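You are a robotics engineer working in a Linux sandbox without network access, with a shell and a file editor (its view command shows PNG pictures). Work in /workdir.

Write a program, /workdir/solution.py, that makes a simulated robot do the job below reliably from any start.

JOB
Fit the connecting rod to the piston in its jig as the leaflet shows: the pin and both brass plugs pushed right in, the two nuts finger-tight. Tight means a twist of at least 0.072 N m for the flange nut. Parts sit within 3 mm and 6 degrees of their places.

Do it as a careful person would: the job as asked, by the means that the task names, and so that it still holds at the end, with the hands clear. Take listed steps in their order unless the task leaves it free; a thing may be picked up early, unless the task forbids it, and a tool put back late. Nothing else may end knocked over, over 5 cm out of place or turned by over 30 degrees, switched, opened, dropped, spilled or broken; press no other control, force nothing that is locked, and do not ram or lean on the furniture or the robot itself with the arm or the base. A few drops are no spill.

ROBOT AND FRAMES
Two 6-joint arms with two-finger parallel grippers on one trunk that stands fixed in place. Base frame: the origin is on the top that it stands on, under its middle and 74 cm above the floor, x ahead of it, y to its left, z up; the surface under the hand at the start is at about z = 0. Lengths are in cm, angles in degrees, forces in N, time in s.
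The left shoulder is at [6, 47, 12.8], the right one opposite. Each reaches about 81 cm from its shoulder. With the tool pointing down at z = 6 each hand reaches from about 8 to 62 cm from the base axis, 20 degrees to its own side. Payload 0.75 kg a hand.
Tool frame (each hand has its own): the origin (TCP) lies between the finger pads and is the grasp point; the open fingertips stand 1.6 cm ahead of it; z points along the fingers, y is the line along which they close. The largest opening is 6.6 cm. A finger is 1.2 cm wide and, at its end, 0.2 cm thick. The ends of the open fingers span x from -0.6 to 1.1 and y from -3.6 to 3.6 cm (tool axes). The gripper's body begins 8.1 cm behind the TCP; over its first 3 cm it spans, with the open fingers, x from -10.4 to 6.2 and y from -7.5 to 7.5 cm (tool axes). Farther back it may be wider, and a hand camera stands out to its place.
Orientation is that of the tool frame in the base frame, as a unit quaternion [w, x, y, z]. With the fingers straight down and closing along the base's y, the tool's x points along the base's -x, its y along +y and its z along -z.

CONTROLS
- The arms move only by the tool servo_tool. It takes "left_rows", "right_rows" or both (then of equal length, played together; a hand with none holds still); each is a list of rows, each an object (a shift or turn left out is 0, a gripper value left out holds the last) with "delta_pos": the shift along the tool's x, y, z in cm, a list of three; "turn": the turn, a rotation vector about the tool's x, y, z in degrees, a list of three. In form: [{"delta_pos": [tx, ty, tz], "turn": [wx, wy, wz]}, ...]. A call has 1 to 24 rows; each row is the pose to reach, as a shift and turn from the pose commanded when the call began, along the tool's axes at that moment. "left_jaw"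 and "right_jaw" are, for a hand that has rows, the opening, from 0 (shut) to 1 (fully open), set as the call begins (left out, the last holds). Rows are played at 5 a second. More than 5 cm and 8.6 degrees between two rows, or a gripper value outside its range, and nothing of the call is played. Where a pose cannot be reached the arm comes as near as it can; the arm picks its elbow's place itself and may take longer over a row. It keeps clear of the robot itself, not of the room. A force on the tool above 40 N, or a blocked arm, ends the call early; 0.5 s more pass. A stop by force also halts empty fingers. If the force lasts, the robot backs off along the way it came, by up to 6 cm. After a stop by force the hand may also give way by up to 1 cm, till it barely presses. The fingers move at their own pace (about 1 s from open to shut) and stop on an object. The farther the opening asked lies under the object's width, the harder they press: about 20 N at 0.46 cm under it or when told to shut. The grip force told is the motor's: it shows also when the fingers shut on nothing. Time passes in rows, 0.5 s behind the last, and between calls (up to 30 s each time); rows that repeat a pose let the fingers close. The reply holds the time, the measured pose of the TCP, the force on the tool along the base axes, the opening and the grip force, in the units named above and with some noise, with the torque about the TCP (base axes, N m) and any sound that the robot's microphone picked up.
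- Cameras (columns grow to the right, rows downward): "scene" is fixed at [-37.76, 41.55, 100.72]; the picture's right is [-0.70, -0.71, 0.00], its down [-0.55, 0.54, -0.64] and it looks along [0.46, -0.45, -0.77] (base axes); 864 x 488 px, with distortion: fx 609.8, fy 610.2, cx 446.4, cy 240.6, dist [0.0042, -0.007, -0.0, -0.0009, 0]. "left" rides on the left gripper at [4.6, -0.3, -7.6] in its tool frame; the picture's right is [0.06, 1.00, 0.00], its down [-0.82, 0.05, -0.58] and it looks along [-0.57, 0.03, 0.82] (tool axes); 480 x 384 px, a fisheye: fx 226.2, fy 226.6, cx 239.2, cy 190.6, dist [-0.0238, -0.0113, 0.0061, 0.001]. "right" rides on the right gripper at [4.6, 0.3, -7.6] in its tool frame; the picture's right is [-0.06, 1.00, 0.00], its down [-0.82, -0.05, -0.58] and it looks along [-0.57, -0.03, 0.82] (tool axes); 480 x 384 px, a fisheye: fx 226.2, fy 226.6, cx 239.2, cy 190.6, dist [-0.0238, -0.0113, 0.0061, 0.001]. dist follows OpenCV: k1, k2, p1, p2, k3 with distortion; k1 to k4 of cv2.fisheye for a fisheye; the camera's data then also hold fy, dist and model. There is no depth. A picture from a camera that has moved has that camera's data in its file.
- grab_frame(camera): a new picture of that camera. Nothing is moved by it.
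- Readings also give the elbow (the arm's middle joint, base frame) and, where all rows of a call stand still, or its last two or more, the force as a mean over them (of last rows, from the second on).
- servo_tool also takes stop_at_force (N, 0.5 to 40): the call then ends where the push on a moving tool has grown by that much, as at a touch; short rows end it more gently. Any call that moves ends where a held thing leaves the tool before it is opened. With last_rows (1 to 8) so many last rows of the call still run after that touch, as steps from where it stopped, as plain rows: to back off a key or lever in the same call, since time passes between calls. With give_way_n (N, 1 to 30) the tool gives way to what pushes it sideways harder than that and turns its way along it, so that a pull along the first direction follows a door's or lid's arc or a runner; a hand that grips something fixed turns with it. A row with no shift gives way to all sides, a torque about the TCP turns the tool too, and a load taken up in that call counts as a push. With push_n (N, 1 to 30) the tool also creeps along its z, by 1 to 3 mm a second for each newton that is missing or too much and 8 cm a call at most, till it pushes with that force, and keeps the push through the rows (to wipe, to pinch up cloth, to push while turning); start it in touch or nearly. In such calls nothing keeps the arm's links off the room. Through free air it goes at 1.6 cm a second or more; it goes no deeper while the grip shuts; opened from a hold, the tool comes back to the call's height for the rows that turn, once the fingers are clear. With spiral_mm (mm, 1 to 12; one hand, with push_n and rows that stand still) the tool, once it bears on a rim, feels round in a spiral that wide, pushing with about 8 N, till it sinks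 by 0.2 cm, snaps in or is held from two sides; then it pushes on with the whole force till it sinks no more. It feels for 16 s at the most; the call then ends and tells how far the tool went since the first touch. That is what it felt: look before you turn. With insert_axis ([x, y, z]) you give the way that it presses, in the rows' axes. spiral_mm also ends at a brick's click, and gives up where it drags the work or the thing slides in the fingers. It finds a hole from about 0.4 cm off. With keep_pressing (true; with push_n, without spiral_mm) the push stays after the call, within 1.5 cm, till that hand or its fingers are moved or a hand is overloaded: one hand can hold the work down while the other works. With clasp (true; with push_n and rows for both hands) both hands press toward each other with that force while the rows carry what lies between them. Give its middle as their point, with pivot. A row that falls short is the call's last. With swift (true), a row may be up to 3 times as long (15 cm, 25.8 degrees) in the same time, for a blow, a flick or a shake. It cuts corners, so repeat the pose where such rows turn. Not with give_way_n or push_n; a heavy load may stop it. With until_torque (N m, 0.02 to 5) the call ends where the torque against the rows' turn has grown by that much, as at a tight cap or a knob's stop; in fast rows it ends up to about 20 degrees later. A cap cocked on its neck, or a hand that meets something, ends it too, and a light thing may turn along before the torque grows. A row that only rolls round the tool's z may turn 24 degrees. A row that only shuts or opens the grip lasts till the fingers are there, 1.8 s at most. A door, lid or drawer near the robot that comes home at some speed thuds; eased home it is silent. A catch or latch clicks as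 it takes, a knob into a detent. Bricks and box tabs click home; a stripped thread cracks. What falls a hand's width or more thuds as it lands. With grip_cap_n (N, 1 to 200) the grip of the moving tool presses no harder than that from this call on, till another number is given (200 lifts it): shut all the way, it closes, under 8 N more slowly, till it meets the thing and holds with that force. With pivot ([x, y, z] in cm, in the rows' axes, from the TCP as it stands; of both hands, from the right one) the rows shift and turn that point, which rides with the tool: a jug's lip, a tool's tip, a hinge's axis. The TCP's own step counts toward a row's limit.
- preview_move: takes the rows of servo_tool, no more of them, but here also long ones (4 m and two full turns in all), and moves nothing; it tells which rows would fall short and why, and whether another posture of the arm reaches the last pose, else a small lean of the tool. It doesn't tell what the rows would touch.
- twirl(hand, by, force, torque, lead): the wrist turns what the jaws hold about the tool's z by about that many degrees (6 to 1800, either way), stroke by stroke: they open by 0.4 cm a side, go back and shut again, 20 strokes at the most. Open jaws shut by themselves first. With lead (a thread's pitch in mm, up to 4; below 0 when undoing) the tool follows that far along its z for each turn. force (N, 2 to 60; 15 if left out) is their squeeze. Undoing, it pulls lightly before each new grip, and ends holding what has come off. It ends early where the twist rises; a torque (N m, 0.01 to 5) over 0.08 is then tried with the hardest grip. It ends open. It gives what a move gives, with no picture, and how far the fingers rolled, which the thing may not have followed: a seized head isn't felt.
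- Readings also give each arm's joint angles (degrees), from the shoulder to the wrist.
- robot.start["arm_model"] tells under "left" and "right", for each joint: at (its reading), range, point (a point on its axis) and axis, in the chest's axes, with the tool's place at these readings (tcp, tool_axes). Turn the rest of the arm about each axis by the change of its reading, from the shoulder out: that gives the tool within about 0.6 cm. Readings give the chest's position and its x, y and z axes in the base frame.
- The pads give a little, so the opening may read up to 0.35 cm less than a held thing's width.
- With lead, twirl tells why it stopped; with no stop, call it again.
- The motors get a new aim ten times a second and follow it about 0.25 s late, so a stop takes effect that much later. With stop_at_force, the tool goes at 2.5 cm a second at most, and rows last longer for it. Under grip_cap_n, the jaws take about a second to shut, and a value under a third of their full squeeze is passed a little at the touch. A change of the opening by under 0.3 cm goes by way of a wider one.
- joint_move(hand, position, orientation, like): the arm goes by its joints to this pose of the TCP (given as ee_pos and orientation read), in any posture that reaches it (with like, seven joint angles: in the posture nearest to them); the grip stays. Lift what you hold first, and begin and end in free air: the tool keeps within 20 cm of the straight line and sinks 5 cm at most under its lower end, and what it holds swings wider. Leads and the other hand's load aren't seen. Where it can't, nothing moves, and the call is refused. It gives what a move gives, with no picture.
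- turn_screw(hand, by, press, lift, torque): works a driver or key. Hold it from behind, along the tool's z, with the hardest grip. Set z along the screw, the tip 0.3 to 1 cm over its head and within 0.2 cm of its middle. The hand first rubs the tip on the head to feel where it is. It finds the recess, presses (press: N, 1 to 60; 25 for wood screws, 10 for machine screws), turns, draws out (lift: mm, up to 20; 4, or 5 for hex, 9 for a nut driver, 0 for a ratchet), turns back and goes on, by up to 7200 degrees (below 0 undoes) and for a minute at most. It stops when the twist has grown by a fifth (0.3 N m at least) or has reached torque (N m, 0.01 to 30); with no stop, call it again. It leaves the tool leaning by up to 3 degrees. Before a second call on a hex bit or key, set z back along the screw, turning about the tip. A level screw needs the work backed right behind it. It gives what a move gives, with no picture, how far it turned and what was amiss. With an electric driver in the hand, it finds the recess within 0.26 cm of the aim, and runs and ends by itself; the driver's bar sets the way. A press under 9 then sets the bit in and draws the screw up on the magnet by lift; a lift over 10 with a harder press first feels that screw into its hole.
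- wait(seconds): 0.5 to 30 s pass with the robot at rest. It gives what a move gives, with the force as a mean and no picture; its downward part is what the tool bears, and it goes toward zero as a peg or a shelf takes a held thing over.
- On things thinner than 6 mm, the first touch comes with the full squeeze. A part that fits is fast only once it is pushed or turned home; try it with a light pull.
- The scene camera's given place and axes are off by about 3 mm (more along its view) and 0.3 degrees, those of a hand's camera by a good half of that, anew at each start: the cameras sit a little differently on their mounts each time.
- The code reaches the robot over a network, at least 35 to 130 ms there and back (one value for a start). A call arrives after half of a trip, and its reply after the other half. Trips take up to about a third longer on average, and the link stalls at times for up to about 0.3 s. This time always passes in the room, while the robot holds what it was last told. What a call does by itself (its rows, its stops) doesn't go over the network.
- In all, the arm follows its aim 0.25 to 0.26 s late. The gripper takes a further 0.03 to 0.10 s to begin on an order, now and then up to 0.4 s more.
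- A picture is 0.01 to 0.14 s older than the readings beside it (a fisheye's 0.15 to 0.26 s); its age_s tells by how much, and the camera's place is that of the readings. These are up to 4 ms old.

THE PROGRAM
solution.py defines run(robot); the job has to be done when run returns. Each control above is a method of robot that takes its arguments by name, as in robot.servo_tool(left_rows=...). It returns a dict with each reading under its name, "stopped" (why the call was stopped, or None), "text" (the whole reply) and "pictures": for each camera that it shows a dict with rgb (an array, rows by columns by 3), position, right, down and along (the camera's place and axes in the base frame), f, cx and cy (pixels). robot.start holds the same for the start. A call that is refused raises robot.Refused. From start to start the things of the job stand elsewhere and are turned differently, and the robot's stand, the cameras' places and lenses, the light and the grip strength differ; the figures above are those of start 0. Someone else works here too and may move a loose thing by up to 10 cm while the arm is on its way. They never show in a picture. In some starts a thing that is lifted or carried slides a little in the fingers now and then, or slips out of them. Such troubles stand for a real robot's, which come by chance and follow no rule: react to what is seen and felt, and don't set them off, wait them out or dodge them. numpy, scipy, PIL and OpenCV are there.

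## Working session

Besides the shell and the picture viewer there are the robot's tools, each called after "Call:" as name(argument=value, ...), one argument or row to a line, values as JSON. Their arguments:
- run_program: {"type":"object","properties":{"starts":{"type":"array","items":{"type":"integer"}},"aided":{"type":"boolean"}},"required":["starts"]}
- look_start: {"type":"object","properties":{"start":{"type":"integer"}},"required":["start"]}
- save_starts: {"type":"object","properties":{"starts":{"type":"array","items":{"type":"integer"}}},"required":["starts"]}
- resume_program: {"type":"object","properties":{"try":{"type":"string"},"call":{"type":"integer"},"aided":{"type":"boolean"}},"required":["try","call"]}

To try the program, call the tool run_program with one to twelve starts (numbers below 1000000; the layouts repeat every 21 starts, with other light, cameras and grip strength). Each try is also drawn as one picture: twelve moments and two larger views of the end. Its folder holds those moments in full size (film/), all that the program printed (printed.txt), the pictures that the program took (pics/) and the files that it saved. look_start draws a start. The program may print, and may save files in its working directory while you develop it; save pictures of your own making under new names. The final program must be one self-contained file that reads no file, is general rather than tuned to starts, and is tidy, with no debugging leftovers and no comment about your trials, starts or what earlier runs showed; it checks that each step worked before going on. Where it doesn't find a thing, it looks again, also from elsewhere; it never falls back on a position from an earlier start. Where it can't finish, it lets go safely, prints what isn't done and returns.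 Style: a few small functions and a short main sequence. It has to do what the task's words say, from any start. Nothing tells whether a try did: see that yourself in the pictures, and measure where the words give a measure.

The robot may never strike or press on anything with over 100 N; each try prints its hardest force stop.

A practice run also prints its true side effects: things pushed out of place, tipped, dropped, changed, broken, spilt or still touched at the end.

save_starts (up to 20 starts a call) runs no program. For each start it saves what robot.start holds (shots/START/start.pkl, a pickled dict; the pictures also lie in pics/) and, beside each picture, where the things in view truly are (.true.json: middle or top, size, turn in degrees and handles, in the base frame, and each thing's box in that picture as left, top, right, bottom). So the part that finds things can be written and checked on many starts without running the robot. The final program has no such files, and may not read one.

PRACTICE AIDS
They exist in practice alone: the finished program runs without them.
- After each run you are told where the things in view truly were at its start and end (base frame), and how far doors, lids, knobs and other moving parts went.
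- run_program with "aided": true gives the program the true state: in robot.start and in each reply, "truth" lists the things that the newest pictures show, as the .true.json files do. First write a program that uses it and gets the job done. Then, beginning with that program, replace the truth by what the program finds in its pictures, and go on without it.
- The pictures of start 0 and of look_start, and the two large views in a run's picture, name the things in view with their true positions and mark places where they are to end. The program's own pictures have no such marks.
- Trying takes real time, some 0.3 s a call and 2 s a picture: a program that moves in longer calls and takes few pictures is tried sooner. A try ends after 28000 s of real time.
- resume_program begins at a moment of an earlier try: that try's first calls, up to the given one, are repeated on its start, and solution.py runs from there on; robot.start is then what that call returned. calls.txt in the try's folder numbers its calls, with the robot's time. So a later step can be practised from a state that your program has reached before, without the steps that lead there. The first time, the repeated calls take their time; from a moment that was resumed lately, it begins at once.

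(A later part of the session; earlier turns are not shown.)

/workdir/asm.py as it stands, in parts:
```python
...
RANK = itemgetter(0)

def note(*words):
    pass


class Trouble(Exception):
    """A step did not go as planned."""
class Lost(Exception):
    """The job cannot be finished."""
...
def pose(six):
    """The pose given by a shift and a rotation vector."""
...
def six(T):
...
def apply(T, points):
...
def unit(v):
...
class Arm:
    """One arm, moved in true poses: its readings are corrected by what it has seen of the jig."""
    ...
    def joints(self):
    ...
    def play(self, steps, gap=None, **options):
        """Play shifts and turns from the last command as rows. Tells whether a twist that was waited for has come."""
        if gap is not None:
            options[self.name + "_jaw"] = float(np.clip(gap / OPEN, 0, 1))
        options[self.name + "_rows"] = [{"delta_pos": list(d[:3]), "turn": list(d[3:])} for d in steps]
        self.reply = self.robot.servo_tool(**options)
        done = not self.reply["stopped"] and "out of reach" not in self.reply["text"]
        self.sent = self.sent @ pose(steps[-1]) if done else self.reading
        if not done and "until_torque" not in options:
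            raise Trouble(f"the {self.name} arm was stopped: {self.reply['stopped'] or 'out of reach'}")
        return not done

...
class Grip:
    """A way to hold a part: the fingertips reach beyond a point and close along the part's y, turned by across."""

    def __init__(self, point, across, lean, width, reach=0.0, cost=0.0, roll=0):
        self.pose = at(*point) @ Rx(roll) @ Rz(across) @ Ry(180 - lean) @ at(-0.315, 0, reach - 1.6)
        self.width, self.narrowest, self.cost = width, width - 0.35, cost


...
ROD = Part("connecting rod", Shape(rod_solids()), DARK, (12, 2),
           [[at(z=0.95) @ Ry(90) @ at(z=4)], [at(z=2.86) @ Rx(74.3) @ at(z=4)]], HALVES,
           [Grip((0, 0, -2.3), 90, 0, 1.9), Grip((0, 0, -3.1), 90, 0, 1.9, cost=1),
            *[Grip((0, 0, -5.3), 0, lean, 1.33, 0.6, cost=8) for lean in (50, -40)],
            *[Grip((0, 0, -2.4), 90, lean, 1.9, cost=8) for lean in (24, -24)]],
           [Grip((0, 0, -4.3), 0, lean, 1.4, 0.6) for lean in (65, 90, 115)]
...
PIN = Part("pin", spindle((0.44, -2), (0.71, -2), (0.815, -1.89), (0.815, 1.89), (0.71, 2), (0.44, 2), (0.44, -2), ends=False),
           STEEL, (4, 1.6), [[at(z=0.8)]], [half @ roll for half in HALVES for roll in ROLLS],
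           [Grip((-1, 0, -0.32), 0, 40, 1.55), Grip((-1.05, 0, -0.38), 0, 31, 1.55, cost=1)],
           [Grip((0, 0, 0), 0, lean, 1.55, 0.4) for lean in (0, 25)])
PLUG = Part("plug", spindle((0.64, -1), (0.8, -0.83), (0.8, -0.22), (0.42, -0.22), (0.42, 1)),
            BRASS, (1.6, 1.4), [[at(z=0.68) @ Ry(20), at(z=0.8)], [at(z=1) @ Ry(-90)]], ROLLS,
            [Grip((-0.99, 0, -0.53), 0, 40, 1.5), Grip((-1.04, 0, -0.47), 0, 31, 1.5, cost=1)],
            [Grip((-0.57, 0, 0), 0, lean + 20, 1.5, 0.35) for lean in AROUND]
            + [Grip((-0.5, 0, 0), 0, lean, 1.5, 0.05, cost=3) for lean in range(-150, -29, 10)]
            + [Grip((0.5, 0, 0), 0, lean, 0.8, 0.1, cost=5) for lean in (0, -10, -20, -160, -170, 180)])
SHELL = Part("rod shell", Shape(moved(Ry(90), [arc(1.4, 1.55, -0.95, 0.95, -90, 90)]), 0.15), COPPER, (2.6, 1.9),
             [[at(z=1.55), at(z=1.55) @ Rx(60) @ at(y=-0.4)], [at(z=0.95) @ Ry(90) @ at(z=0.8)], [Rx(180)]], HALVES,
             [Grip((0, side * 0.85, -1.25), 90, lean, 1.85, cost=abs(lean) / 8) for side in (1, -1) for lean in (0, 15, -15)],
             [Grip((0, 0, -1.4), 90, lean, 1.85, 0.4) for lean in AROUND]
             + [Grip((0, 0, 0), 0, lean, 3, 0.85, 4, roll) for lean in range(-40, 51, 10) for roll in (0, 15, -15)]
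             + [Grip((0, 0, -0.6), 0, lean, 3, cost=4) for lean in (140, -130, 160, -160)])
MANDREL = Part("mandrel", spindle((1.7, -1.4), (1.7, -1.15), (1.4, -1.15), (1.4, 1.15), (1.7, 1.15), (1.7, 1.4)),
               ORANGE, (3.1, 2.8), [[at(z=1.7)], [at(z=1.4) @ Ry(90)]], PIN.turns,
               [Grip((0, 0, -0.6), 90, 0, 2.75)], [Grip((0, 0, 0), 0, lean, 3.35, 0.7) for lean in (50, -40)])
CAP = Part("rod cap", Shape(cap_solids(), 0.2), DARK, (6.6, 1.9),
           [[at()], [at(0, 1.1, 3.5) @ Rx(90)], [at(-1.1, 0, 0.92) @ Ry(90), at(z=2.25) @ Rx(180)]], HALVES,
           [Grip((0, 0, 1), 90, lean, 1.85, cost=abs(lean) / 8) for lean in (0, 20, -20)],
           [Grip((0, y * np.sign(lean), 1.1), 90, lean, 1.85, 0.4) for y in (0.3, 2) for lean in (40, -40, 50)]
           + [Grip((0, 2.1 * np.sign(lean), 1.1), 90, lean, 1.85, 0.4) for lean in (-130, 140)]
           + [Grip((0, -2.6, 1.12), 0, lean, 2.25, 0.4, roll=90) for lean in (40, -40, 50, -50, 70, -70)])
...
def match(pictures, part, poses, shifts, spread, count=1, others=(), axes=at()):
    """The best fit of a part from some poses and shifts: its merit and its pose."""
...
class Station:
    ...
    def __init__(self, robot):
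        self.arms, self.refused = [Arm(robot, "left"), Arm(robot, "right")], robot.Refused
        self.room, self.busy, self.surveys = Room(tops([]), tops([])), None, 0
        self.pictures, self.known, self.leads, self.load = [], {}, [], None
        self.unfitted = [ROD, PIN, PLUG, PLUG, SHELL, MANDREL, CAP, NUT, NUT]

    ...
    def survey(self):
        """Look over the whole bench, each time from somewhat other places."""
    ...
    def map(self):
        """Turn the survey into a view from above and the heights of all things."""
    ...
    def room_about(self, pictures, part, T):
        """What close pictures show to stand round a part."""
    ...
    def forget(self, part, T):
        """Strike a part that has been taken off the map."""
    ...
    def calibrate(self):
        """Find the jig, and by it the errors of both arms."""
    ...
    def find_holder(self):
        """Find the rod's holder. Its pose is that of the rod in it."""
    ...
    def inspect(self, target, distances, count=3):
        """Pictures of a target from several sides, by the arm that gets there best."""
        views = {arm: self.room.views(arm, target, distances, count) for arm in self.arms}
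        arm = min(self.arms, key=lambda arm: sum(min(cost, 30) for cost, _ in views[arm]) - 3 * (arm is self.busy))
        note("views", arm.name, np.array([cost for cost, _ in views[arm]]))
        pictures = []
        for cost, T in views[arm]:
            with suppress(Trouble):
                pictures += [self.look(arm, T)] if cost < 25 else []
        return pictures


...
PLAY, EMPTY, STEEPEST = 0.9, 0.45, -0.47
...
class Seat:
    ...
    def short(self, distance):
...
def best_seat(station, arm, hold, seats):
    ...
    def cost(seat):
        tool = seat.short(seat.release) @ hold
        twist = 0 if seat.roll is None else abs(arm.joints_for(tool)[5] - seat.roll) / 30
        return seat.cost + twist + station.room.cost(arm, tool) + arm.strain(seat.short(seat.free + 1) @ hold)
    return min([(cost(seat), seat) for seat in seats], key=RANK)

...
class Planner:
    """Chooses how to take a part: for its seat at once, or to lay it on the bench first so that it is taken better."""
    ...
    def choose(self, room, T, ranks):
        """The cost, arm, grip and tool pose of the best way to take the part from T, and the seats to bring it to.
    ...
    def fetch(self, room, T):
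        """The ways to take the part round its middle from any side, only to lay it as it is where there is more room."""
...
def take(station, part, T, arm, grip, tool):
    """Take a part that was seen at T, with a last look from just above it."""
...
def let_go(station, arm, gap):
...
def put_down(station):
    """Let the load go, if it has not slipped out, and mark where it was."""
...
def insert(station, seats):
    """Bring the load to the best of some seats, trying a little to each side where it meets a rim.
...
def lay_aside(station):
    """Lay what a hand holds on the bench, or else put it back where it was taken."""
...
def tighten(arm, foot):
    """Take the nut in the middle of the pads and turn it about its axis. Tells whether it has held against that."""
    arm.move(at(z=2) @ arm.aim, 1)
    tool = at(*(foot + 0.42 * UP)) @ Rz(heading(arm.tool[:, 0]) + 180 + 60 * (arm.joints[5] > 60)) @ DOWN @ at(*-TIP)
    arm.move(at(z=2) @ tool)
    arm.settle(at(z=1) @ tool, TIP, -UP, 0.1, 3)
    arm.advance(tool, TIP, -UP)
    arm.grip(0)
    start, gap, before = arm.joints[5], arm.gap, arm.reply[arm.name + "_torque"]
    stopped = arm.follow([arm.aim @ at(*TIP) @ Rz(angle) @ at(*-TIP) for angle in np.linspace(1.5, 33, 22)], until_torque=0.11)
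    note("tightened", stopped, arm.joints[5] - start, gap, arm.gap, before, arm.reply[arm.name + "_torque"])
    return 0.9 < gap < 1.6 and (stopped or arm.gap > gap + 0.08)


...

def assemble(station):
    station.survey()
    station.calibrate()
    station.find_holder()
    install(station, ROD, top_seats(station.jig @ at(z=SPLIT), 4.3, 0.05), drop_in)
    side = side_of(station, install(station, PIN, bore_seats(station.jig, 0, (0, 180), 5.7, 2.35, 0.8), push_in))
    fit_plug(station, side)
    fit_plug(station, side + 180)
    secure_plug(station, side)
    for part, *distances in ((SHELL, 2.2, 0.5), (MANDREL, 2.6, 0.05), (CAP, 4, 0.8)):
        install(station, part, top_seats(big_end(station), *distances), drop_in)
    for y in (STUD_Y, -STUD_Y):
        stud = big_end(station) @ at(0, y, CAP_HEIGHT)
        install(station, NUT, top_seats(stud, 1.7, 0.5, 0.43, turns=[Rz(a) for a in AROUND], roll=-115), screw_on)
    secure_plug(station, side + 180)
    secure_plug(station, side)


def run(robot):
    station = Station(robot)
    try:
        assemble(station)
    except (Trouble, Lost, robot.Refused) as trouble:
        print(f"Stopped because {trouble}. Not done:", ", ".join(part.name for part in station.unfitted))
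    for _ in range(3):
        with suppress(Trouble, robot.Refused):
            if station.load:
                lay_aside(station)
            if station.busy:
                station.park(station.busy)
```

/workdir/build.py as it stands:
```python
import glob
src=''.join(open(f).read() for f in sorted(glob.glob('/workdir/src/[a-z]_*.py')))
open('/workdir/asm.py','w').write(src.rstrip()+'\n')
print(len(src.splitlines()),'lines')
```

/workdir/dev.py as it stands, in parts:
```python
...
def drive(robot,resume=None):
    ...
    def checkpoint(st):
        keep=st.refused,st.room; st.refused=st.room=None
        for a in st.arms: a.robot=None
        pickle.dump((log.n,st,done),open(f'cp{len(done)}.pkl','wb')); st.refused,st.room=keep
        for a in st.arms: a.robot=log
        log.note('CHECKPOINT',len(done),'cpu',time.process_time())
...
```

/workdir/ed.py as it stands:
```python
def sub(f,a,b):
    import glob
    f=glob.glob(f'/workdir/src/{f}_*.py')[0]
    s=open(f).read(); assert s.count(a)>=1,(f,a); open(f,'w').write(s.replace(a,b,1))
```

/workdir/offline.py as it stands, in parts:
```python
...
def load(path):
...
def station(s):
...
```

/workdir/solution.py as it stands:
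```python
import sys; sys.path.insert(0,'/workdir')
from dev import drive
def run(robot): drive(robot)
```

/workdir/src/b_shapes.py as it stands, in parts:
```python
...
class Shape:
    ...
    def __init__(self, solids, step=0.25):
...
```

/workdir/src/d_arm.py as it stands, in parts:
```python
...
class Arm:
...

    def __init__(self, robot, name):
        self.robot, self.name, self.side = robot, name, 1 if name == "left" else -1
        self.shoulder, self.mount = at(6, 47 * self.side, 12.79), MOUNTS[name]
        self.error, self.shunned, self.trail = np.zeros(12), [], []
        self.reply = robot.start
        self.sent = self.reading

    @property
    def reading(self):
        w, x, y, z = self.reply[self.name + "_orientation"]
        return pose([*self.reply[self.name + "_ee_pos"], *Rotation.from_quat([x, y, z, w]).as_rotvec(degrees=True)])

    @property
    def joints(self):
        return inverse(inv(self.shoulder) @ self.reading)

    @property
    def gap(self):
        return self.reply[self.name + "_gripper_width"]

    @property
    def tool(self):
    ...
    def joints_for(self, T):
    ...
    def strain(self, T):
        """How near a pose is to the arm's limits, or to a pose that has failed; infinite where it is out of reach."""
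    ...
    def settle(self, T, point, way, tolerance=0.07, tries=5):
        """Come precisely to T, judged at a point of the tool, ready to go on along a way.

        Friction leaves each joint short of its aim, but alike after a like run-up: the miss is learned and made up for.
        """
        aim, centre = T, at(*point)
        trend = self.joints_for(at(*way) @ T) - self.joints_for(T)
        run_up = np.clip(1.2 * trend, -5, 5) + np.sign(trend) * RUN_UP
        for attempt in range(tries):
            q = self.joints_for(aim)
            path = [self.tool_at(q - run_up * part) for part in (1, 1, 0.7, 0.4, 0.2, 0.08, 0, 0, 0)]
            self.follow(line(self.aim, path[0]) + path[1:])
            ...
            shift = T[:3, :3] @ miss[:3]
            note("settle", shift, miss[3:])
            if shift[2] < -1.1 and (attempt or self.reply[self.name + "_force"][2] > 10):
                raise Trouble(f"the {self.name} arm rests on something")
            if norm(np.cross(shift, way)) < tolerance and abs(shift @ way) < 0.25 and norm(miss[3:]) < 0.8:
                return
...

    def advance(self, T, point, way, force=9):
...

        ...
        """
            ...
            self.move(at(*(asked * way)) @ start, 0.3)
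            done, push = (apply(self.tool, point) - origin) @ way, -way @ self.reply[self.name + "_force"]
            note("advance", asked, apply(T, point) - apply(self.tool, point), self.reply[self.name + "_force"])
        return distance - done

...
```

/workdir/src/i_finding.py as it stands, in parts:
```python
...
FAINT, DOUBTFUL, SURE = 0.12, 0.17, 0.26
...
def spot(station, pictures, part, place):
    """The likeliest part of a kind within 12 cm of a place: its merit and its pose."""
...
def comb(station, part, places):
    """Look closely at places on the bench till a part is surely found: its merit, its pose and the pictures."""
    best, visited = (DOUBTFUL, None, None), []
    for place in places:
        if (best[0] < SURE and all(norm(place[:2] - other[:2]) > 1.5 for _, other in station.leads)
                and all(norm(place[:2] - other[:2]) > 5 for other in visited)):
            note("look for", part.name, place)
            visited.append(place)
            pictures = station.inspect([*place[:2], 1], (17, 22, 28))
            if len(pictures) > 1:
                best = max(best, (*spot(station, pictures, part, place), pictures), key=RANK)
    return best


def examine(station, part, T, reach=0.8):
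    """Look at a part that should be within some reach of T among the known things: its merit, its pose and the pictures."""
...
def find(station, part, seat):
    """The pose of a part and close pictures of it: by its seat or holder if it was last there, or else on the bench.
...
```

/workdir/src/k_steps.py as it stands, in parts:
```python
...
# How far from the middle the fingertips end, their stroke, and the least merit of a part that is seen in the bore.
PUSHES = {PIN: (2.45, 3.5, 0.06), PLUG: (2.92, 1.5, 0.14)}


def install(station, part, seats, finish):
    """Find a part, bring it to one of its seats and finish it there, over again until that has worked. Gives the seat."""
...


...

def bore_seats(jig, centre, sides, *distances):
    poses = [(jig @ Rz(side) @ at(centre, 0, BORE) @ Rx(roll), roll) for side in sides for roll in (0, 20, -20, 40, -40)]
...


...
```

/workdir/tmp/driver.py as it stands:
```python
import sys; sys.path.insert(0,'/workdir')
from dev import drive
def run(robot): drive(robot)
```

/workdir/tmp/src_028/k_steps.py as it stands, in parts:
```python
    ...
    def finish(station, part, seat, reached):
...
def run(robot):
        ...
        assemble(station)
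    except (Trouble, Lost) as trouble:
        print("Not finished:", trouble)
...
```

```bash
cd /workdir; grep -E "look for|spot|TROUBLE|!!|choose" runs/039_start53/log.txt | awk '/STEP plug/{exit} {print}' | sed -n 1,200p | grep -E "pin|!!" | grep -vE "spot pin [0-9.]+ 0\.(0[0-9]?|1[0-2]?) " | cut -c1-150 | sed -E 's/ +/ /g' | head -50; grep -h tightened runs/039_*/log.txt | cut -c1-120; grep -h "inserted nut" runs/039_*/log.txt | cut -c1-100
```

```text
[75 134s] look for pin [10.25 58.25 0. ]
[84 164s] look for pin [ 31. -27.5 0. ]
[93 195s] spot pin 0.31 0.29 0 [ 34.42 -24. 1.31 4.28 15.85 1.73]
[93 195s] choose pin 5.44 ('right', 1, False, False)
[96 210s] TROUBLE pin the pin is no longer there
[96 210s] look for pin [ 34.42 -24. 1.31]
[102 227s] spot pin 0.2 0.15 0 [ 41.5 -23.2 0.69 0.01 -0.12 2.16]
[102 227s] look for pin [10.25 58.25 0. ]
[111 255s] look for pin [-7.5 -7.25 0. ]
[117 276s] spot pin 0.22 0.13 0 [ 1.27 -15.23 1.08 24.2 38.3 69.17]
[117 276s] spot pin 0.22 0.13 0 [ -7.17 -2.68 1.1 0. 0.01 -86.79]
[117 276s] spot pin 0.14 0.13 0 [ 1.27 -15.23 1.08 -0.2 -24.64 -98.57]
[117 276s] look for pin [33.75 14.25 0. ]
[124 308s] look for pin [ 8.25 -15.25 0. ]
[132 335s] spot pin 0.15 0.13 0 [ 9.29 -16.47 1.59 -0.04 -0.03 -102.5 ]
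[150 378s] look for pin [-1.5 56.75 0. ]
[159 416s] look for pin [ 31. -27.5 0. ]
[166 440s] look for pin [ 15.5 -61.25 0. ]
[174 468s] look for pin [33.75 14. 0. ]
[181 492s] look for pin [ 1. -20.5 0. ]
[189 517s] look for pin [ 5.5 58.25 0. ]
[191 542s] !! servo_tool ['left hand out of reach, approached as far as the arm can: row 18 (row 18: joint 6 at its end (1 is at the shoulder); short 
[214 585s] look for pin [33.75 14.5 0. ]
[221 612s] spot pin 0.12 0.14 0 [ 25.88 20.98 0.54 -0.42 0. -179.29]
[221 612s] look for pin [ 31. -27.5 0. ]
[230 642s] spot pin 0.17 0.21 0 [ 41.58 -23.22 0.61 0.18 0. -176.21]
[230 642s] look for pin [ 6. -58. 0.]
[238 666s] look for pin [ -1. -57. 0.]
[244 687s] look for pin [-7.5 -3.5 0. ]
[244 687s] look for pin [17.5 -1.5 0. ]
[249 705s] choose pin 10.0 ('right', 2, False, array([ 32. , -4.5, 0.8, 0. , 0. , -30. ]))
[277 763s] look for pin [31.95 -4.36 0.9 ]
[284 784s] spot pin 0.49 0.36 0 [ 31.89 -4.61 0.82 0.01 0.02 -29.71]
[284 784s] choose pin 0.0 ('right', 0, False, False)
[696 1600s] !! servo_tool ['stopped in row 8 (right hand): the held thing left the tool; the commanded pose is now the measured one']
[663 1329s] tightened True 3.87 1.22 1.21 [0.01, -0.11, -0.05] [0.13, 0.1, -0.07]
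[804 1607s] tightened True 4.3 1.23 1.23 [-0.04, 0.01, -0.1] [0.13, 0.03, 0.0]
[1109 2650s] tightened True 7.48 1.27 1.25 [-0.02, 0.0, -0.02] [-0.09, 0.0, 0.01]
[1252 2928s] tightened True 7.81 1.41 1.38 [-0.02, 0.01, -0.06] [-0.05, -0.01, -0.04]
[753 1592s] tightened True 7.03 1.21 1.21 [-0.06, -0.03, -0.04] [-0.05, 0.13, 0.0]
[871 1805s] tightened True 5.18 1.22 1.23 [-0.04, 0.04, -0.03] [0.04, 0.09, -0.08]
[585 1136s] tightened True 2.74 1.22 1.21 [-0.02, -0.15, -0.05] [0.12, 0.02, -0.07]
[694 1351s] tightened True 2.08 1.23 1.23 [-0.06, 0.03, -0.05] [0.08, 0.03, -0.13]
[637 1257s] tightened True 4.11 1.17 1.17 [0.07, 0.04, 0.01] [0.09, 0.04, 0.09]
[743 1474s] tightened True 4.89 1.24 1.22 [-0.03, -0.07, -0.06] [0.05, -0.04, -0.08]
[781 1681s] tightened True 4.22 1.23 1.23 [0.01, 0.03, -0.05] [0.09, -0.05, -0.04]
[922 1963s] tightened True 7.22 1.25 1.25 [0.01, 0.06, -0.13] [-0.03, 0.0, -0.01]
[707 1378s] tightened True 5.09 1.23 1.23 [-0.1, 0.06, 0.11] [-0.11, 0.04, 0.02]
[806 1569s] tightened True 3.72 1.21 1.21 [0.02, -0.05, 0.0] [-0.06, 0.04, -0.14]
[616 1237s] tightened True 4.47 1.22 1.21 [0.03, -0.06, -0.03] [-0.05, -0.05, -0.1]
[786 1592s] tightened True 3.62 1.22 1.21 [0.03, 0.04, -0.02] [0.03, 0.09, -0.1]
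[774 1557s] tightened True 6.79 1.41 1.37 [0.05, 0.01, -0.05] [0.07, 0.0, -0.04]
[922 1844s] tightened True 4.3 1.25 1.25 [0.0, -0.01, 0.02] [0.03, 0.02, -0.05]
[564 1126s] inserted nut 0.06 (0, 0) [0.19 0.06 0.56] [-0.    0.08  0.16] TRUE [([5.8, -15.1, 0.5], 
[608 1215s] inserted nut 0.16 (0, 0) [ 0.21 -0.03  0.79] [ 0.07 -0.02  0.66] TRUE [([5.8, -15.1, 0.5
[708 1416s] inserted nut -0.0 (0, 0) [0.02 0.23 0.35] [-0.34  0.22  0.1 ] TRUE [([28.8, 2.8, 0.7], 1
[748 1496s] inserted nut 0.23 (0, 0) [0.27 0.11 1.04] [0.09 0.09 0.73] TRUE [([18.6, 5.1, 20.7], -12
[1015 2462s] inserted nut -0.09 (0, 0) [ 0.42 -0.09  0.43] [ 0.11 -0.08  0.04] TRUE [([32.0, -5.0, 0
[1055 2538s] inserted nut 0.24 (0, 0) [ 0.29 -0.01  1.11] [-0.03 -0.03  0.74] TRUE [([16.4, -5.1, 20
[1151 2731s] inserted nut -0.08 (0, 0) [0.26 0.   0.38] [ 0.09 -0.    0.05] TRUE [([16.4, -5.0, 19.9
[1194 2814s] inserted nut 0.17 (0, 0) [0.23 0.09 0.97] [-0.04  0.08  0.67] TRUE [([16.5, -5.0, 19.9]
[691 1470s] inserted nut 0.12 (0, 0) [0.53 0.01 0.97] [ 0.08 -0.01  0.62] TRUE [([13.4, 0.0, 20.7], 
[798 1676s] inserted nut 0.28 (0, 0) [0.35 0.06 1.08] [0.05 0.06 0.78] TRUE [([13.4, 0.0, 19.9], 109
[535 1026s] inserted nut 0.12 (0, 0) [0.41 0.01 0.99] [0.1  0.   0.62] TRUE [([20.3, 15.3, 0.5], 86.
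[636 1235s] inserted nut 0.18 (0, 0) [ 0.44 -0.05  0.94] [ 0.1  -0.04  0.68] TRUE [([16.6, 0.0, 20.7
[548 1075s] inserted nut 0.01 (0, 0) [0.41 0.02 0.41] [0.14 0.   0.11] TRUE [([26.8, 7.1, 0.5], 94.0
[587 1155s] inserted nut 0.03 (0, 0) [0.02 0.   0.73] [-0.11  0.01  0.53] TRUE [([26.8, 7.1, 0.5], 9
[682 1356s] inserted nut 0.19 (0, 0) [0.33 0.03 0.81] [0.11 0.03 0.69] TRUE [([16.6, -10.0, 20.7], -
[682 1478s] inserted nut 0.05 (0, 0) [-0.15  0.11  0.85] [-0.16 -0.12  0.15] TRUE [([28.8, -1.1, 0.5
[723 1564s] inserted nut 0.26 (0, 0) [0.38 0.07 1.04] [0.04 0.06 0.76] TRUE [([13.5, 0.1, 20.7], 60.
[821 1765s] inserted nut 0.06 (0, 0) [0.05 0.3  0.9 ] [-0.29  0.31  0.16] TRUE [([13.4, 0.0, 19.9], 
[866 1848s] inserted nut 0.16 (0, 0) [0.15 0.12 0.98] [0.09 0.11 0.66] TRUE [([13.4, 0.0, 19.9], 46.
[653 1269s] inserted nut 0.26 (0, 0) [0.35 0.01 1.07] [0.06 0.01 0.76] TRUE [([-1.0, -27.1, 0.5], 15
[752 1458s] inserted nut 0.19 (0, 0) [0.32 0.08 1.06] [0.07 0.07 0.69] TRUE [([18.6, -0.1, 20.7], -1
[565 1132s] inserted nut 0.29 (0, 0) [0.16 0.05 1.12] [-0.01  0.03  0.79] TRUE [([13.5, -0.1, 20.7],
[656 1343s] inserted nut 0.03 (0, 0) [ 0.11 -0.42  0.4 ] [ 0.1  -0.13 -0.01] TRUE [([13.5, 0.0, 19.9
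[692 1412s] inserted nut -0.05 (0, 0) [0.63 0.05 0.44] [0.09 0.06 0.03] TRUE [([13.5, 0.0, 19.9], -1
[730 1483s] inserted nut 0.26 (0, 0) [0.28 0.01 1.07] [-0.04  0.    0.76] TRUE [([13.5, 0.1, 19.9], 
[677 1368s] inserted nut -0.09 (0, 0) [ 0.21 -0.2   0.27] [ 0.05 -0.2   0.01] TRUE [([27.9, 2.0, 0.6
[719 1448s] inserted nut 0.12 (0, 0) [0.23 0.01 0.78] [-0.02  0.01  0.62] TRUE [([8.4, 5.0, 20.7], 0
[818 1645s] inserted nut -0.01 (0, 0) [ 0.45 -0.13  0.42] [ 0.08 -0.14  0.09] TRUE [([8.4, 5.0, 19.9
[865 1733s] inserted nut 0.14 (0, 0) [ 0.2  -0.05  0.71] [ 0.04 -0.05  0.64] TRUE [([8.5, 5.0, 19.9]
```

```bash
cd /workdir; cat > p5.py <<'EOF'
from ed import sub
sub('d','''            note("settle", shift, miss[3:])
            if shift[2] < -1.1 and (attempt or self.reply[self.name + "_force"][2] > 10):
''','''            note("settle", shift, miss[3:], self.force)
            if -unit(shift) @ self.force > 15 or attempt and shift[2] < -1.1:
''')
sub('d','''    @property
    def tool(self):
''','''    @property
    def force(self):
        return np.array(self.reply[self.name + "_force"])

    @property
    def tool(self):
''')
sub('d','-way @ self.reply[self.name + "_force"]','-way @ self.force')
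sub('d','apply(self.tool, point), self.reply[self.name + "_force"])','apply(self.tool, point), self.force.tolist())')
sub('g','''    def __init__(self, point, across, lean, width, reach=0.0, cost=0.0, roll=0):''','''    def __init__(self, point, across, lean, width, reach=0.0, cost=0.0, roll=0, give=0.35):''')
sub('g','width, width - 0.35, cost','width, width - give, cost')
sub('g','[Grip((0, 0, 0), 0, lean, 3.35, 0.7) for lean in (50, -40)]','[Grip((0, 0, 0), 0, lean, 3.35, 0.7, give=0.75) for lean in (50, -40)]')
sub('j','''        tool = seat.short(seat.release) @ hold
        twist = 0 if seat.roll is None else abs(arm.joints_for(tool)[5] - seat.roll) / 30
        return seat.cost + twist + station.room.cost(arm, tool) + arm.strain(seat.short(seat.free + 1) @ hold)
''','''        tool, before = seat.short(seat.release) @ hold, seat.short(seat.free + 1.5) @ hold
        twist = 0 if seat.roll is None else abs(arm.joints_for(tool)[5] - seat.roll) / 30
        return seat.cost + twist + station.room.cost(arm, tool) + station.room.cost(arm, before)
''')
sub('i','''    best, visited = (DOUBTFUL, None, None), []
    for place in places:
        if (best[0] < SURE and all(norm(place[:2] - other[:2]) > 1.5 for _, other in station.leads)
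                and all(norm(place[:2] - other[:2]) > 5 for other in visited)):
''','''    best, visited = (DOUBTFUL, None, None), []
    while places and best[0] < SURE:
        place = places.pop(0)
        if (all(norm(place[:2] - other[:2]) > 1.5 for _, other in station.leads)
                and all(norm(place[:2] - other[:2]) > 5 for other in visited)):
''')
sub('i','''                best = max(best, (*spot(station, pictures, part, place), pictures), key=RANK)
''','''                merit, T = spot(station, pictures, part, place)
                best = max(best, (merit, T, pictures), key=RANK)
                if merit > FAINT:
                    places.insert(0, T[:3, 3])
''')
s=open('src/k_steps.py').read()
a=s.index('def install('); b=s.index('def bore_seats(')
s=s[:a]+'''def carry(station, part, T, pictures, seats):
    """Bring a part from T to one of its seats, or else to a better place on the bench. Gives that seat and its pose."""
    room = station.room_about(pictures, part, T)
    planner = Planner(station, part, seats)
    cost, arm, grip, tool, goals = min([planner.choose(room, T, len(part.lays)), *planner.fetch(room, T)], key=RANK)
    note("choose", part.name, cost, arm and (arm.name, (part.grips + part.spare + [grip]).index(grip), grip.narrowest == EMPTY and "FETCH", goals[0].on_bench and six(goals[0].pose)))
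    if not arm:
        raise Trouble(f"the {part.name} is out of reach")
    take(station, part, T, arm, grip, tool)
    return insert(station, goals)


def install(station, part, seats, finish):
    """Find a part, bring it to one of its seats and finish it there, over again until that has worked. Gives the seat."""
    for _ in range(24):
        try:
            if station.load:
                lay_aside(station)
            seat, (T, pictures) = seats[0], find(station, part, seats[0])
            if not sits(part, seat, T):
                seat, T = carry(station, part, T, pictures, seats)
                if seat.on_bench:
                    put_down(station)
                    continue
                station.leads.append((part, seat.short(seat.free)[:3, 3]))
                finish(station, part, seat, T)
            station.forget(part, seat.short(seat.free))
            station.unfitted.remove(part)
            return seat
        except (Trouble, station.refused) as trouble:
            note("TROUBLE", part.name, trouble)
    raise Lost(f"the {part.name} could not be fitted")


def sits(part, seat, T):
    """Whether a part that is seen at T has dropped into its seat."""
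    (shift, roll), miss = SEATED.get(part, (0, 0)), six(inv(seat.pose) @ T)
    return norm(miss[:3]) < shift and abs(miss[3]) < roll and norm(miss[4:]) < 8


def drop_in(station, part, seat, _):
    """Let a part go and see that it sits in its place."""
    let_go(station, station.load.arm, station.load.grip.width + PLAY)
    merit, T, _ = examine(station, part, seat.pose)
    if merit < FAINT or not sits(part, seat, T):
        raise Trouble(f"the {part.name} does not sit right")


'''+s[b:]
s=s.replace('''PUSHES = {PIN: (2.45, 3.5, 0.06), PLUG: (2.92, 1.5, 0.14)}
''','''PUSHES = {PIN: (2.45, 3.5, 0.06), PLUG: (2.92, 1.5, 0.14)}
# How far a part in its seat may seem shifted, and rolled. The mandrel and the cap set the shell straight.
SEATED = {ROD: (0.4, 8), SHELL: (0.6, 30), MANDREL: (0.4, 180), CAP: (0.4, 8)}
''')
open('src/k_steps.py','w').write(s)
EOF
python p5.py && python build.py && python -c "import asm"; grep -n "def comb" -A20 src/i_finding.py; python - <<'EOF'
import re,glob
# route depth statistics: the worst depths accepted
w=[]
for f in glob.glob('/workdir/runs/039_*/log.txt'):
    for l in open(f):
        m=re.match(r'\[(\d+) \d+s\] route (\d+) ([\d.]+) ([\d.]+)',l)
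        if m and float(m[4])>0.9: print(f[14:26],l.strip())
EOF
```

```text
1655 lines
44:def comb(station, part, places):
45-    """Look closely at places on the bench till a part is surely found: its merit, its pose and the pictures."""
46-    best, visited = (DOUBTFUL, None, None), []
47-    while places and best[0] < SURE:
48-        place = places.pop(0)
49-        if (all(norm(place[:2] - other[:2]) > 1.5 for _, other in station.leads)
50-                and all(norm(place[:2] - other[:2]) > 5 for other in visited)):
51-            note("look for", part.name, place)
52-            visited.append(place)
53-            pictures = station.inspect([*place[:2], 1], (17, 22, 28))
54-            if len(pictures) > 1:
55-                merit, T = spot(station, pictures, part, place)
56-                best = max(best, (merit, T, pictures), key=RANK)
57-                if merit > FAINT:
58-                    places.insert(0, T[:3, 3])
59-    return best
60-
61-
62-def examine(station, part, T, reach=0.8):
63-    """Look at a part that should be within some reach of T among the known things: its merit, its pose and the pictures."""
64-    pictures = station.inspect(T[:3, 3], (17, 22, 28), 2)
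039_start76/ [172 316s] route 10 22.35 1.04
039_start58/ [284 540s] route 18 43.42 2.1
039_start59/ [397 775s] route 21 18.93 1.13
039_start88/ [231 453s] route 26 125.33 2.2
039_start88/ [346 675s] route 21 102.81 3.6
039_start53/ [244 687s] route 71 83.72 1.77
039_start53/ [710 1643s] route 35 37.3 1.3
039_start52/ [372 722s] route 32 24.42 1.13
039_start67/ [372 764s] route 29 72.58 2.77
039_start77/ [99 172s] route 18 49.89 2.52
039_start77/ [111 197s] route 27 49.06 2.3
039_start77/ [658 1346s] route 26 124.37 6.75
```

```bash
cd /workdir; for x in "88 346" "77 658" "58 284" "77 99" "53 244"; do set -- $x; echo "== $x"; grep -n -B7 -A3 -E "^\[$2 [0-9]+s\] route [0-9]+ [0-9]{2,}" runs/039_start$1/log.txt | grep -v advance | cut -c1-170 | sed -E 's/ +/ /g'; done
```

```text
== 88 346
355-[344 673s] gripped plug 1.42 [ 0.04 0.13 -0.2 -0.18 -0.19 -0.29]
356-[346 675s] in hand plug 1.42 1.15 0.5 [-0.07 0.09 -1.75] TRUE [([11.0, 7.2, 7.2], 90.0, 8), ([28.4, 1.8, 4.2], -179.0, 21)]
357:[346 675s] route 21 102.81 3.6
358-[349 682s] in hand plug 1.42 1.15 0.43 [-0.05 0.08 -0.51] TRUE [([11.0, 7.2, 7.2], 90.0, 8), ([11.1, -0.5, 6.8], -90.0, 29)]
359-[349 682s] jig offset 0.56 [ 0.02 -0. 0.08] ERR [ 0.01 0.09 -0.06]
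360-[349 682s] piston 0.43 -0.09 [([11.0, 5.0, 7.1], -90.0, 0)]
== 77 658
643-[656 1343s] inserted nut 0.03 (0, 0) [ 0.11 -0.42 0.4 ] [ 0.1 -0.13 -0.01] TRUE [([13.5, 0.0, 19.9], -168.0, 0), ([48.9, 5.2, 0.7], -4.0, 96)]
644-[658 1346s] look for nut [49.44 5.84 0.85]
645-[658 1346s] views left [ 0. 13.39 0. ]
646:[658 1346s] route 26 124.37 6.75
647-[660 1355s] route 17 0.0 0.0
648-[662 1360s] route 6 0.0 0.0
649-[664 1362s] route 8 0.0 0.0
== 58 284
303-[282 537s] inserted plug 0.16 (0, 0) [-1.02 -0.01 -0.18] [-0.36 -0.01 0.02] TRUE [([14.1, -12.4, 7.2], -88.0, 30), ([13.9, -7.8, 7.3], 92.0, 32)]
304:[284 540s] route 18 43.42 2.1
305-[286 547s] route 15 0.0 0.0
306-[287 551s] route 19 0.0 0.0
307-[289 556s] jig offset 0.55 [0.2 0.2 0.07]
== 77 99
104-[92 152s] look for pin [36. 13.75 0. ]
105-[92 152s] views left [3.15 0.48 0. ]
106-[92 152s] route 24 0.0 0.0
107-[95 163s] route 15 0.0 0.0
108-[97 168s] route 11 0.0 0.0
109-[99 172s] spot pin 0.6 0.38 0 [ 23.96 19.04 0.93 -0.11 -0.08 -81.94]
110-[99 172s] choose pin 9.29 ('left', 0, False, False)
111:[99 172s] route 18 49.89 2.52
112-[101 180s] last look pin 0.29 [ 0.03 -0.11 -0.02] [-0.05 0.03 -0.15] TRUE [([23.6, 18.5, 0.8], -82.0, 6)]
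113-[102 182s] settle [-0.51 -0.14 0.04] [ 0.69 -0.13 -0.46]
114-[103 184s] settle [ 0.1 -0.03 0.06] [-0.01 -0.21 -0.13]
== 53 244
334-[238 666s] route 32 0.0 0.0
335-[241 677s] route 37 0.0 0.0
336-[244 687s] spot pin 1 0.0 0 [ -0.02 -55.9 0.69 0.01 -0. 134.06]
337-[244 687s] look for pin [-7.5 -3.5 0. ]
338-[244 687s] views right [63.19 79.19 95.19]
339-[244 687s] look for pin [17.5 -1.5 0. ]
340-[244 687s] views right [2.15 1.67 6.15]
341:[244 687s] route 71 83.72 1.77
342-[244 687s] route 40 0.0 0.0
343-[247 702s] route 8 0.0 0.0
344-[249 705s] spot pin 0.31 0.02 0 [ 17.93 -9.47 2.42 12.62 -25.81 14.64]
```

```bash
cd /workdir; cat > p6.py <<'EOF'
from ed import sub
sub('d','''        self.reply = self.robot.servo_tool(**options)
''','''        try:
            self.reply = self.robot.servo_tool(**options)
        except self.robot.Refused as refusal:
            raise Trouble(f"a move of the {self.name} arm was refused") from refusal
''')
sub('h','self.arms, self.refused = [Arm(robot, "left"), Arm(robot, "right")], robot.Refused','self.arms = [Arm(robot, "left"), Arm(robot, "right")]')
sub('k','except (Trouble, station.refused) as trouble:','except Trouble as trouble:')
sub('k','except (Trouble, Lost, robot.Refused) as trouble:','except (Trouble, Lost) as trouble:')
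sub('k','suppress(Trouble, robot.Refused)','suppress(Trouble)')
sub('k','''def assemble(station):
    station.survey()
    station.calibrate()
    station.find_holder()
''','''def take_stock(station):
    """Look over the bench till the jig and the rod's holder are found."""
    for _ in range(3):
        with suppress(Trouble):
            station.survey()
            station.calibrate()
            return station.find_holder()
    raise Lost("the jig is not to be found")


def assemble(station):
    take_stock(station)
''')
s=open('dev.py').read()
s=s.replace("keep=st.refused,st.room; st.refused=st.room=None","keep=st.room; st.room=None").replace("st.refused,st.room=keep","st.room=keep")
open('dev.py','w').write(s)
EOF
python p6.py && python build.py && python -c "import dev"; grep -n "refused\|Refused" asm.py; cat > final.py <<'EOF'
"""asm.py -> tidy self-contained file"""
import re,sys
s=open('/workdir/asm.py').read()
def rep(a,b):
    global s
    assert s.count(a)==1,a
    s=s.replace(a,b)
rep('def note(*words):\n    pass\n\n\n','')
rep('''        except Trouble as trouble:
            note("TROUBLE", part.name, trouble)
''','''        except Trouble as trouble:
            print(f"Trying again because {trouble}.")
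''')
s=re.sub(r'^ *note\(.*\)\n','',s,flags=re.M)
rep('start, gap, before = arm.joints[5], arm.gap, arm.reply[arm.name + "_torque"]','gap = arm.gap')
rep('    cost, arm, grip, tool, goals = min(','    _, arm, grip, tool, goals = min(')
assert 'note(' not in s
open(sys.argv[1],'w').write(s)
print(len(s.splitlines()),'lines; longest',max(map(len,s.splitlines())))
EOF
python final.py tmp/final.py && python -c "import sys; sys.path.insert(0,'tmp'); import final"; cp tmp/driver.py solution.py
```

```text
1666 lines
536:        except self.robot.Refused as refusal:
537:            raise Trouble(f"a move of the {self.name} arm was refused") from refusal
1642 lines; longest 136
```

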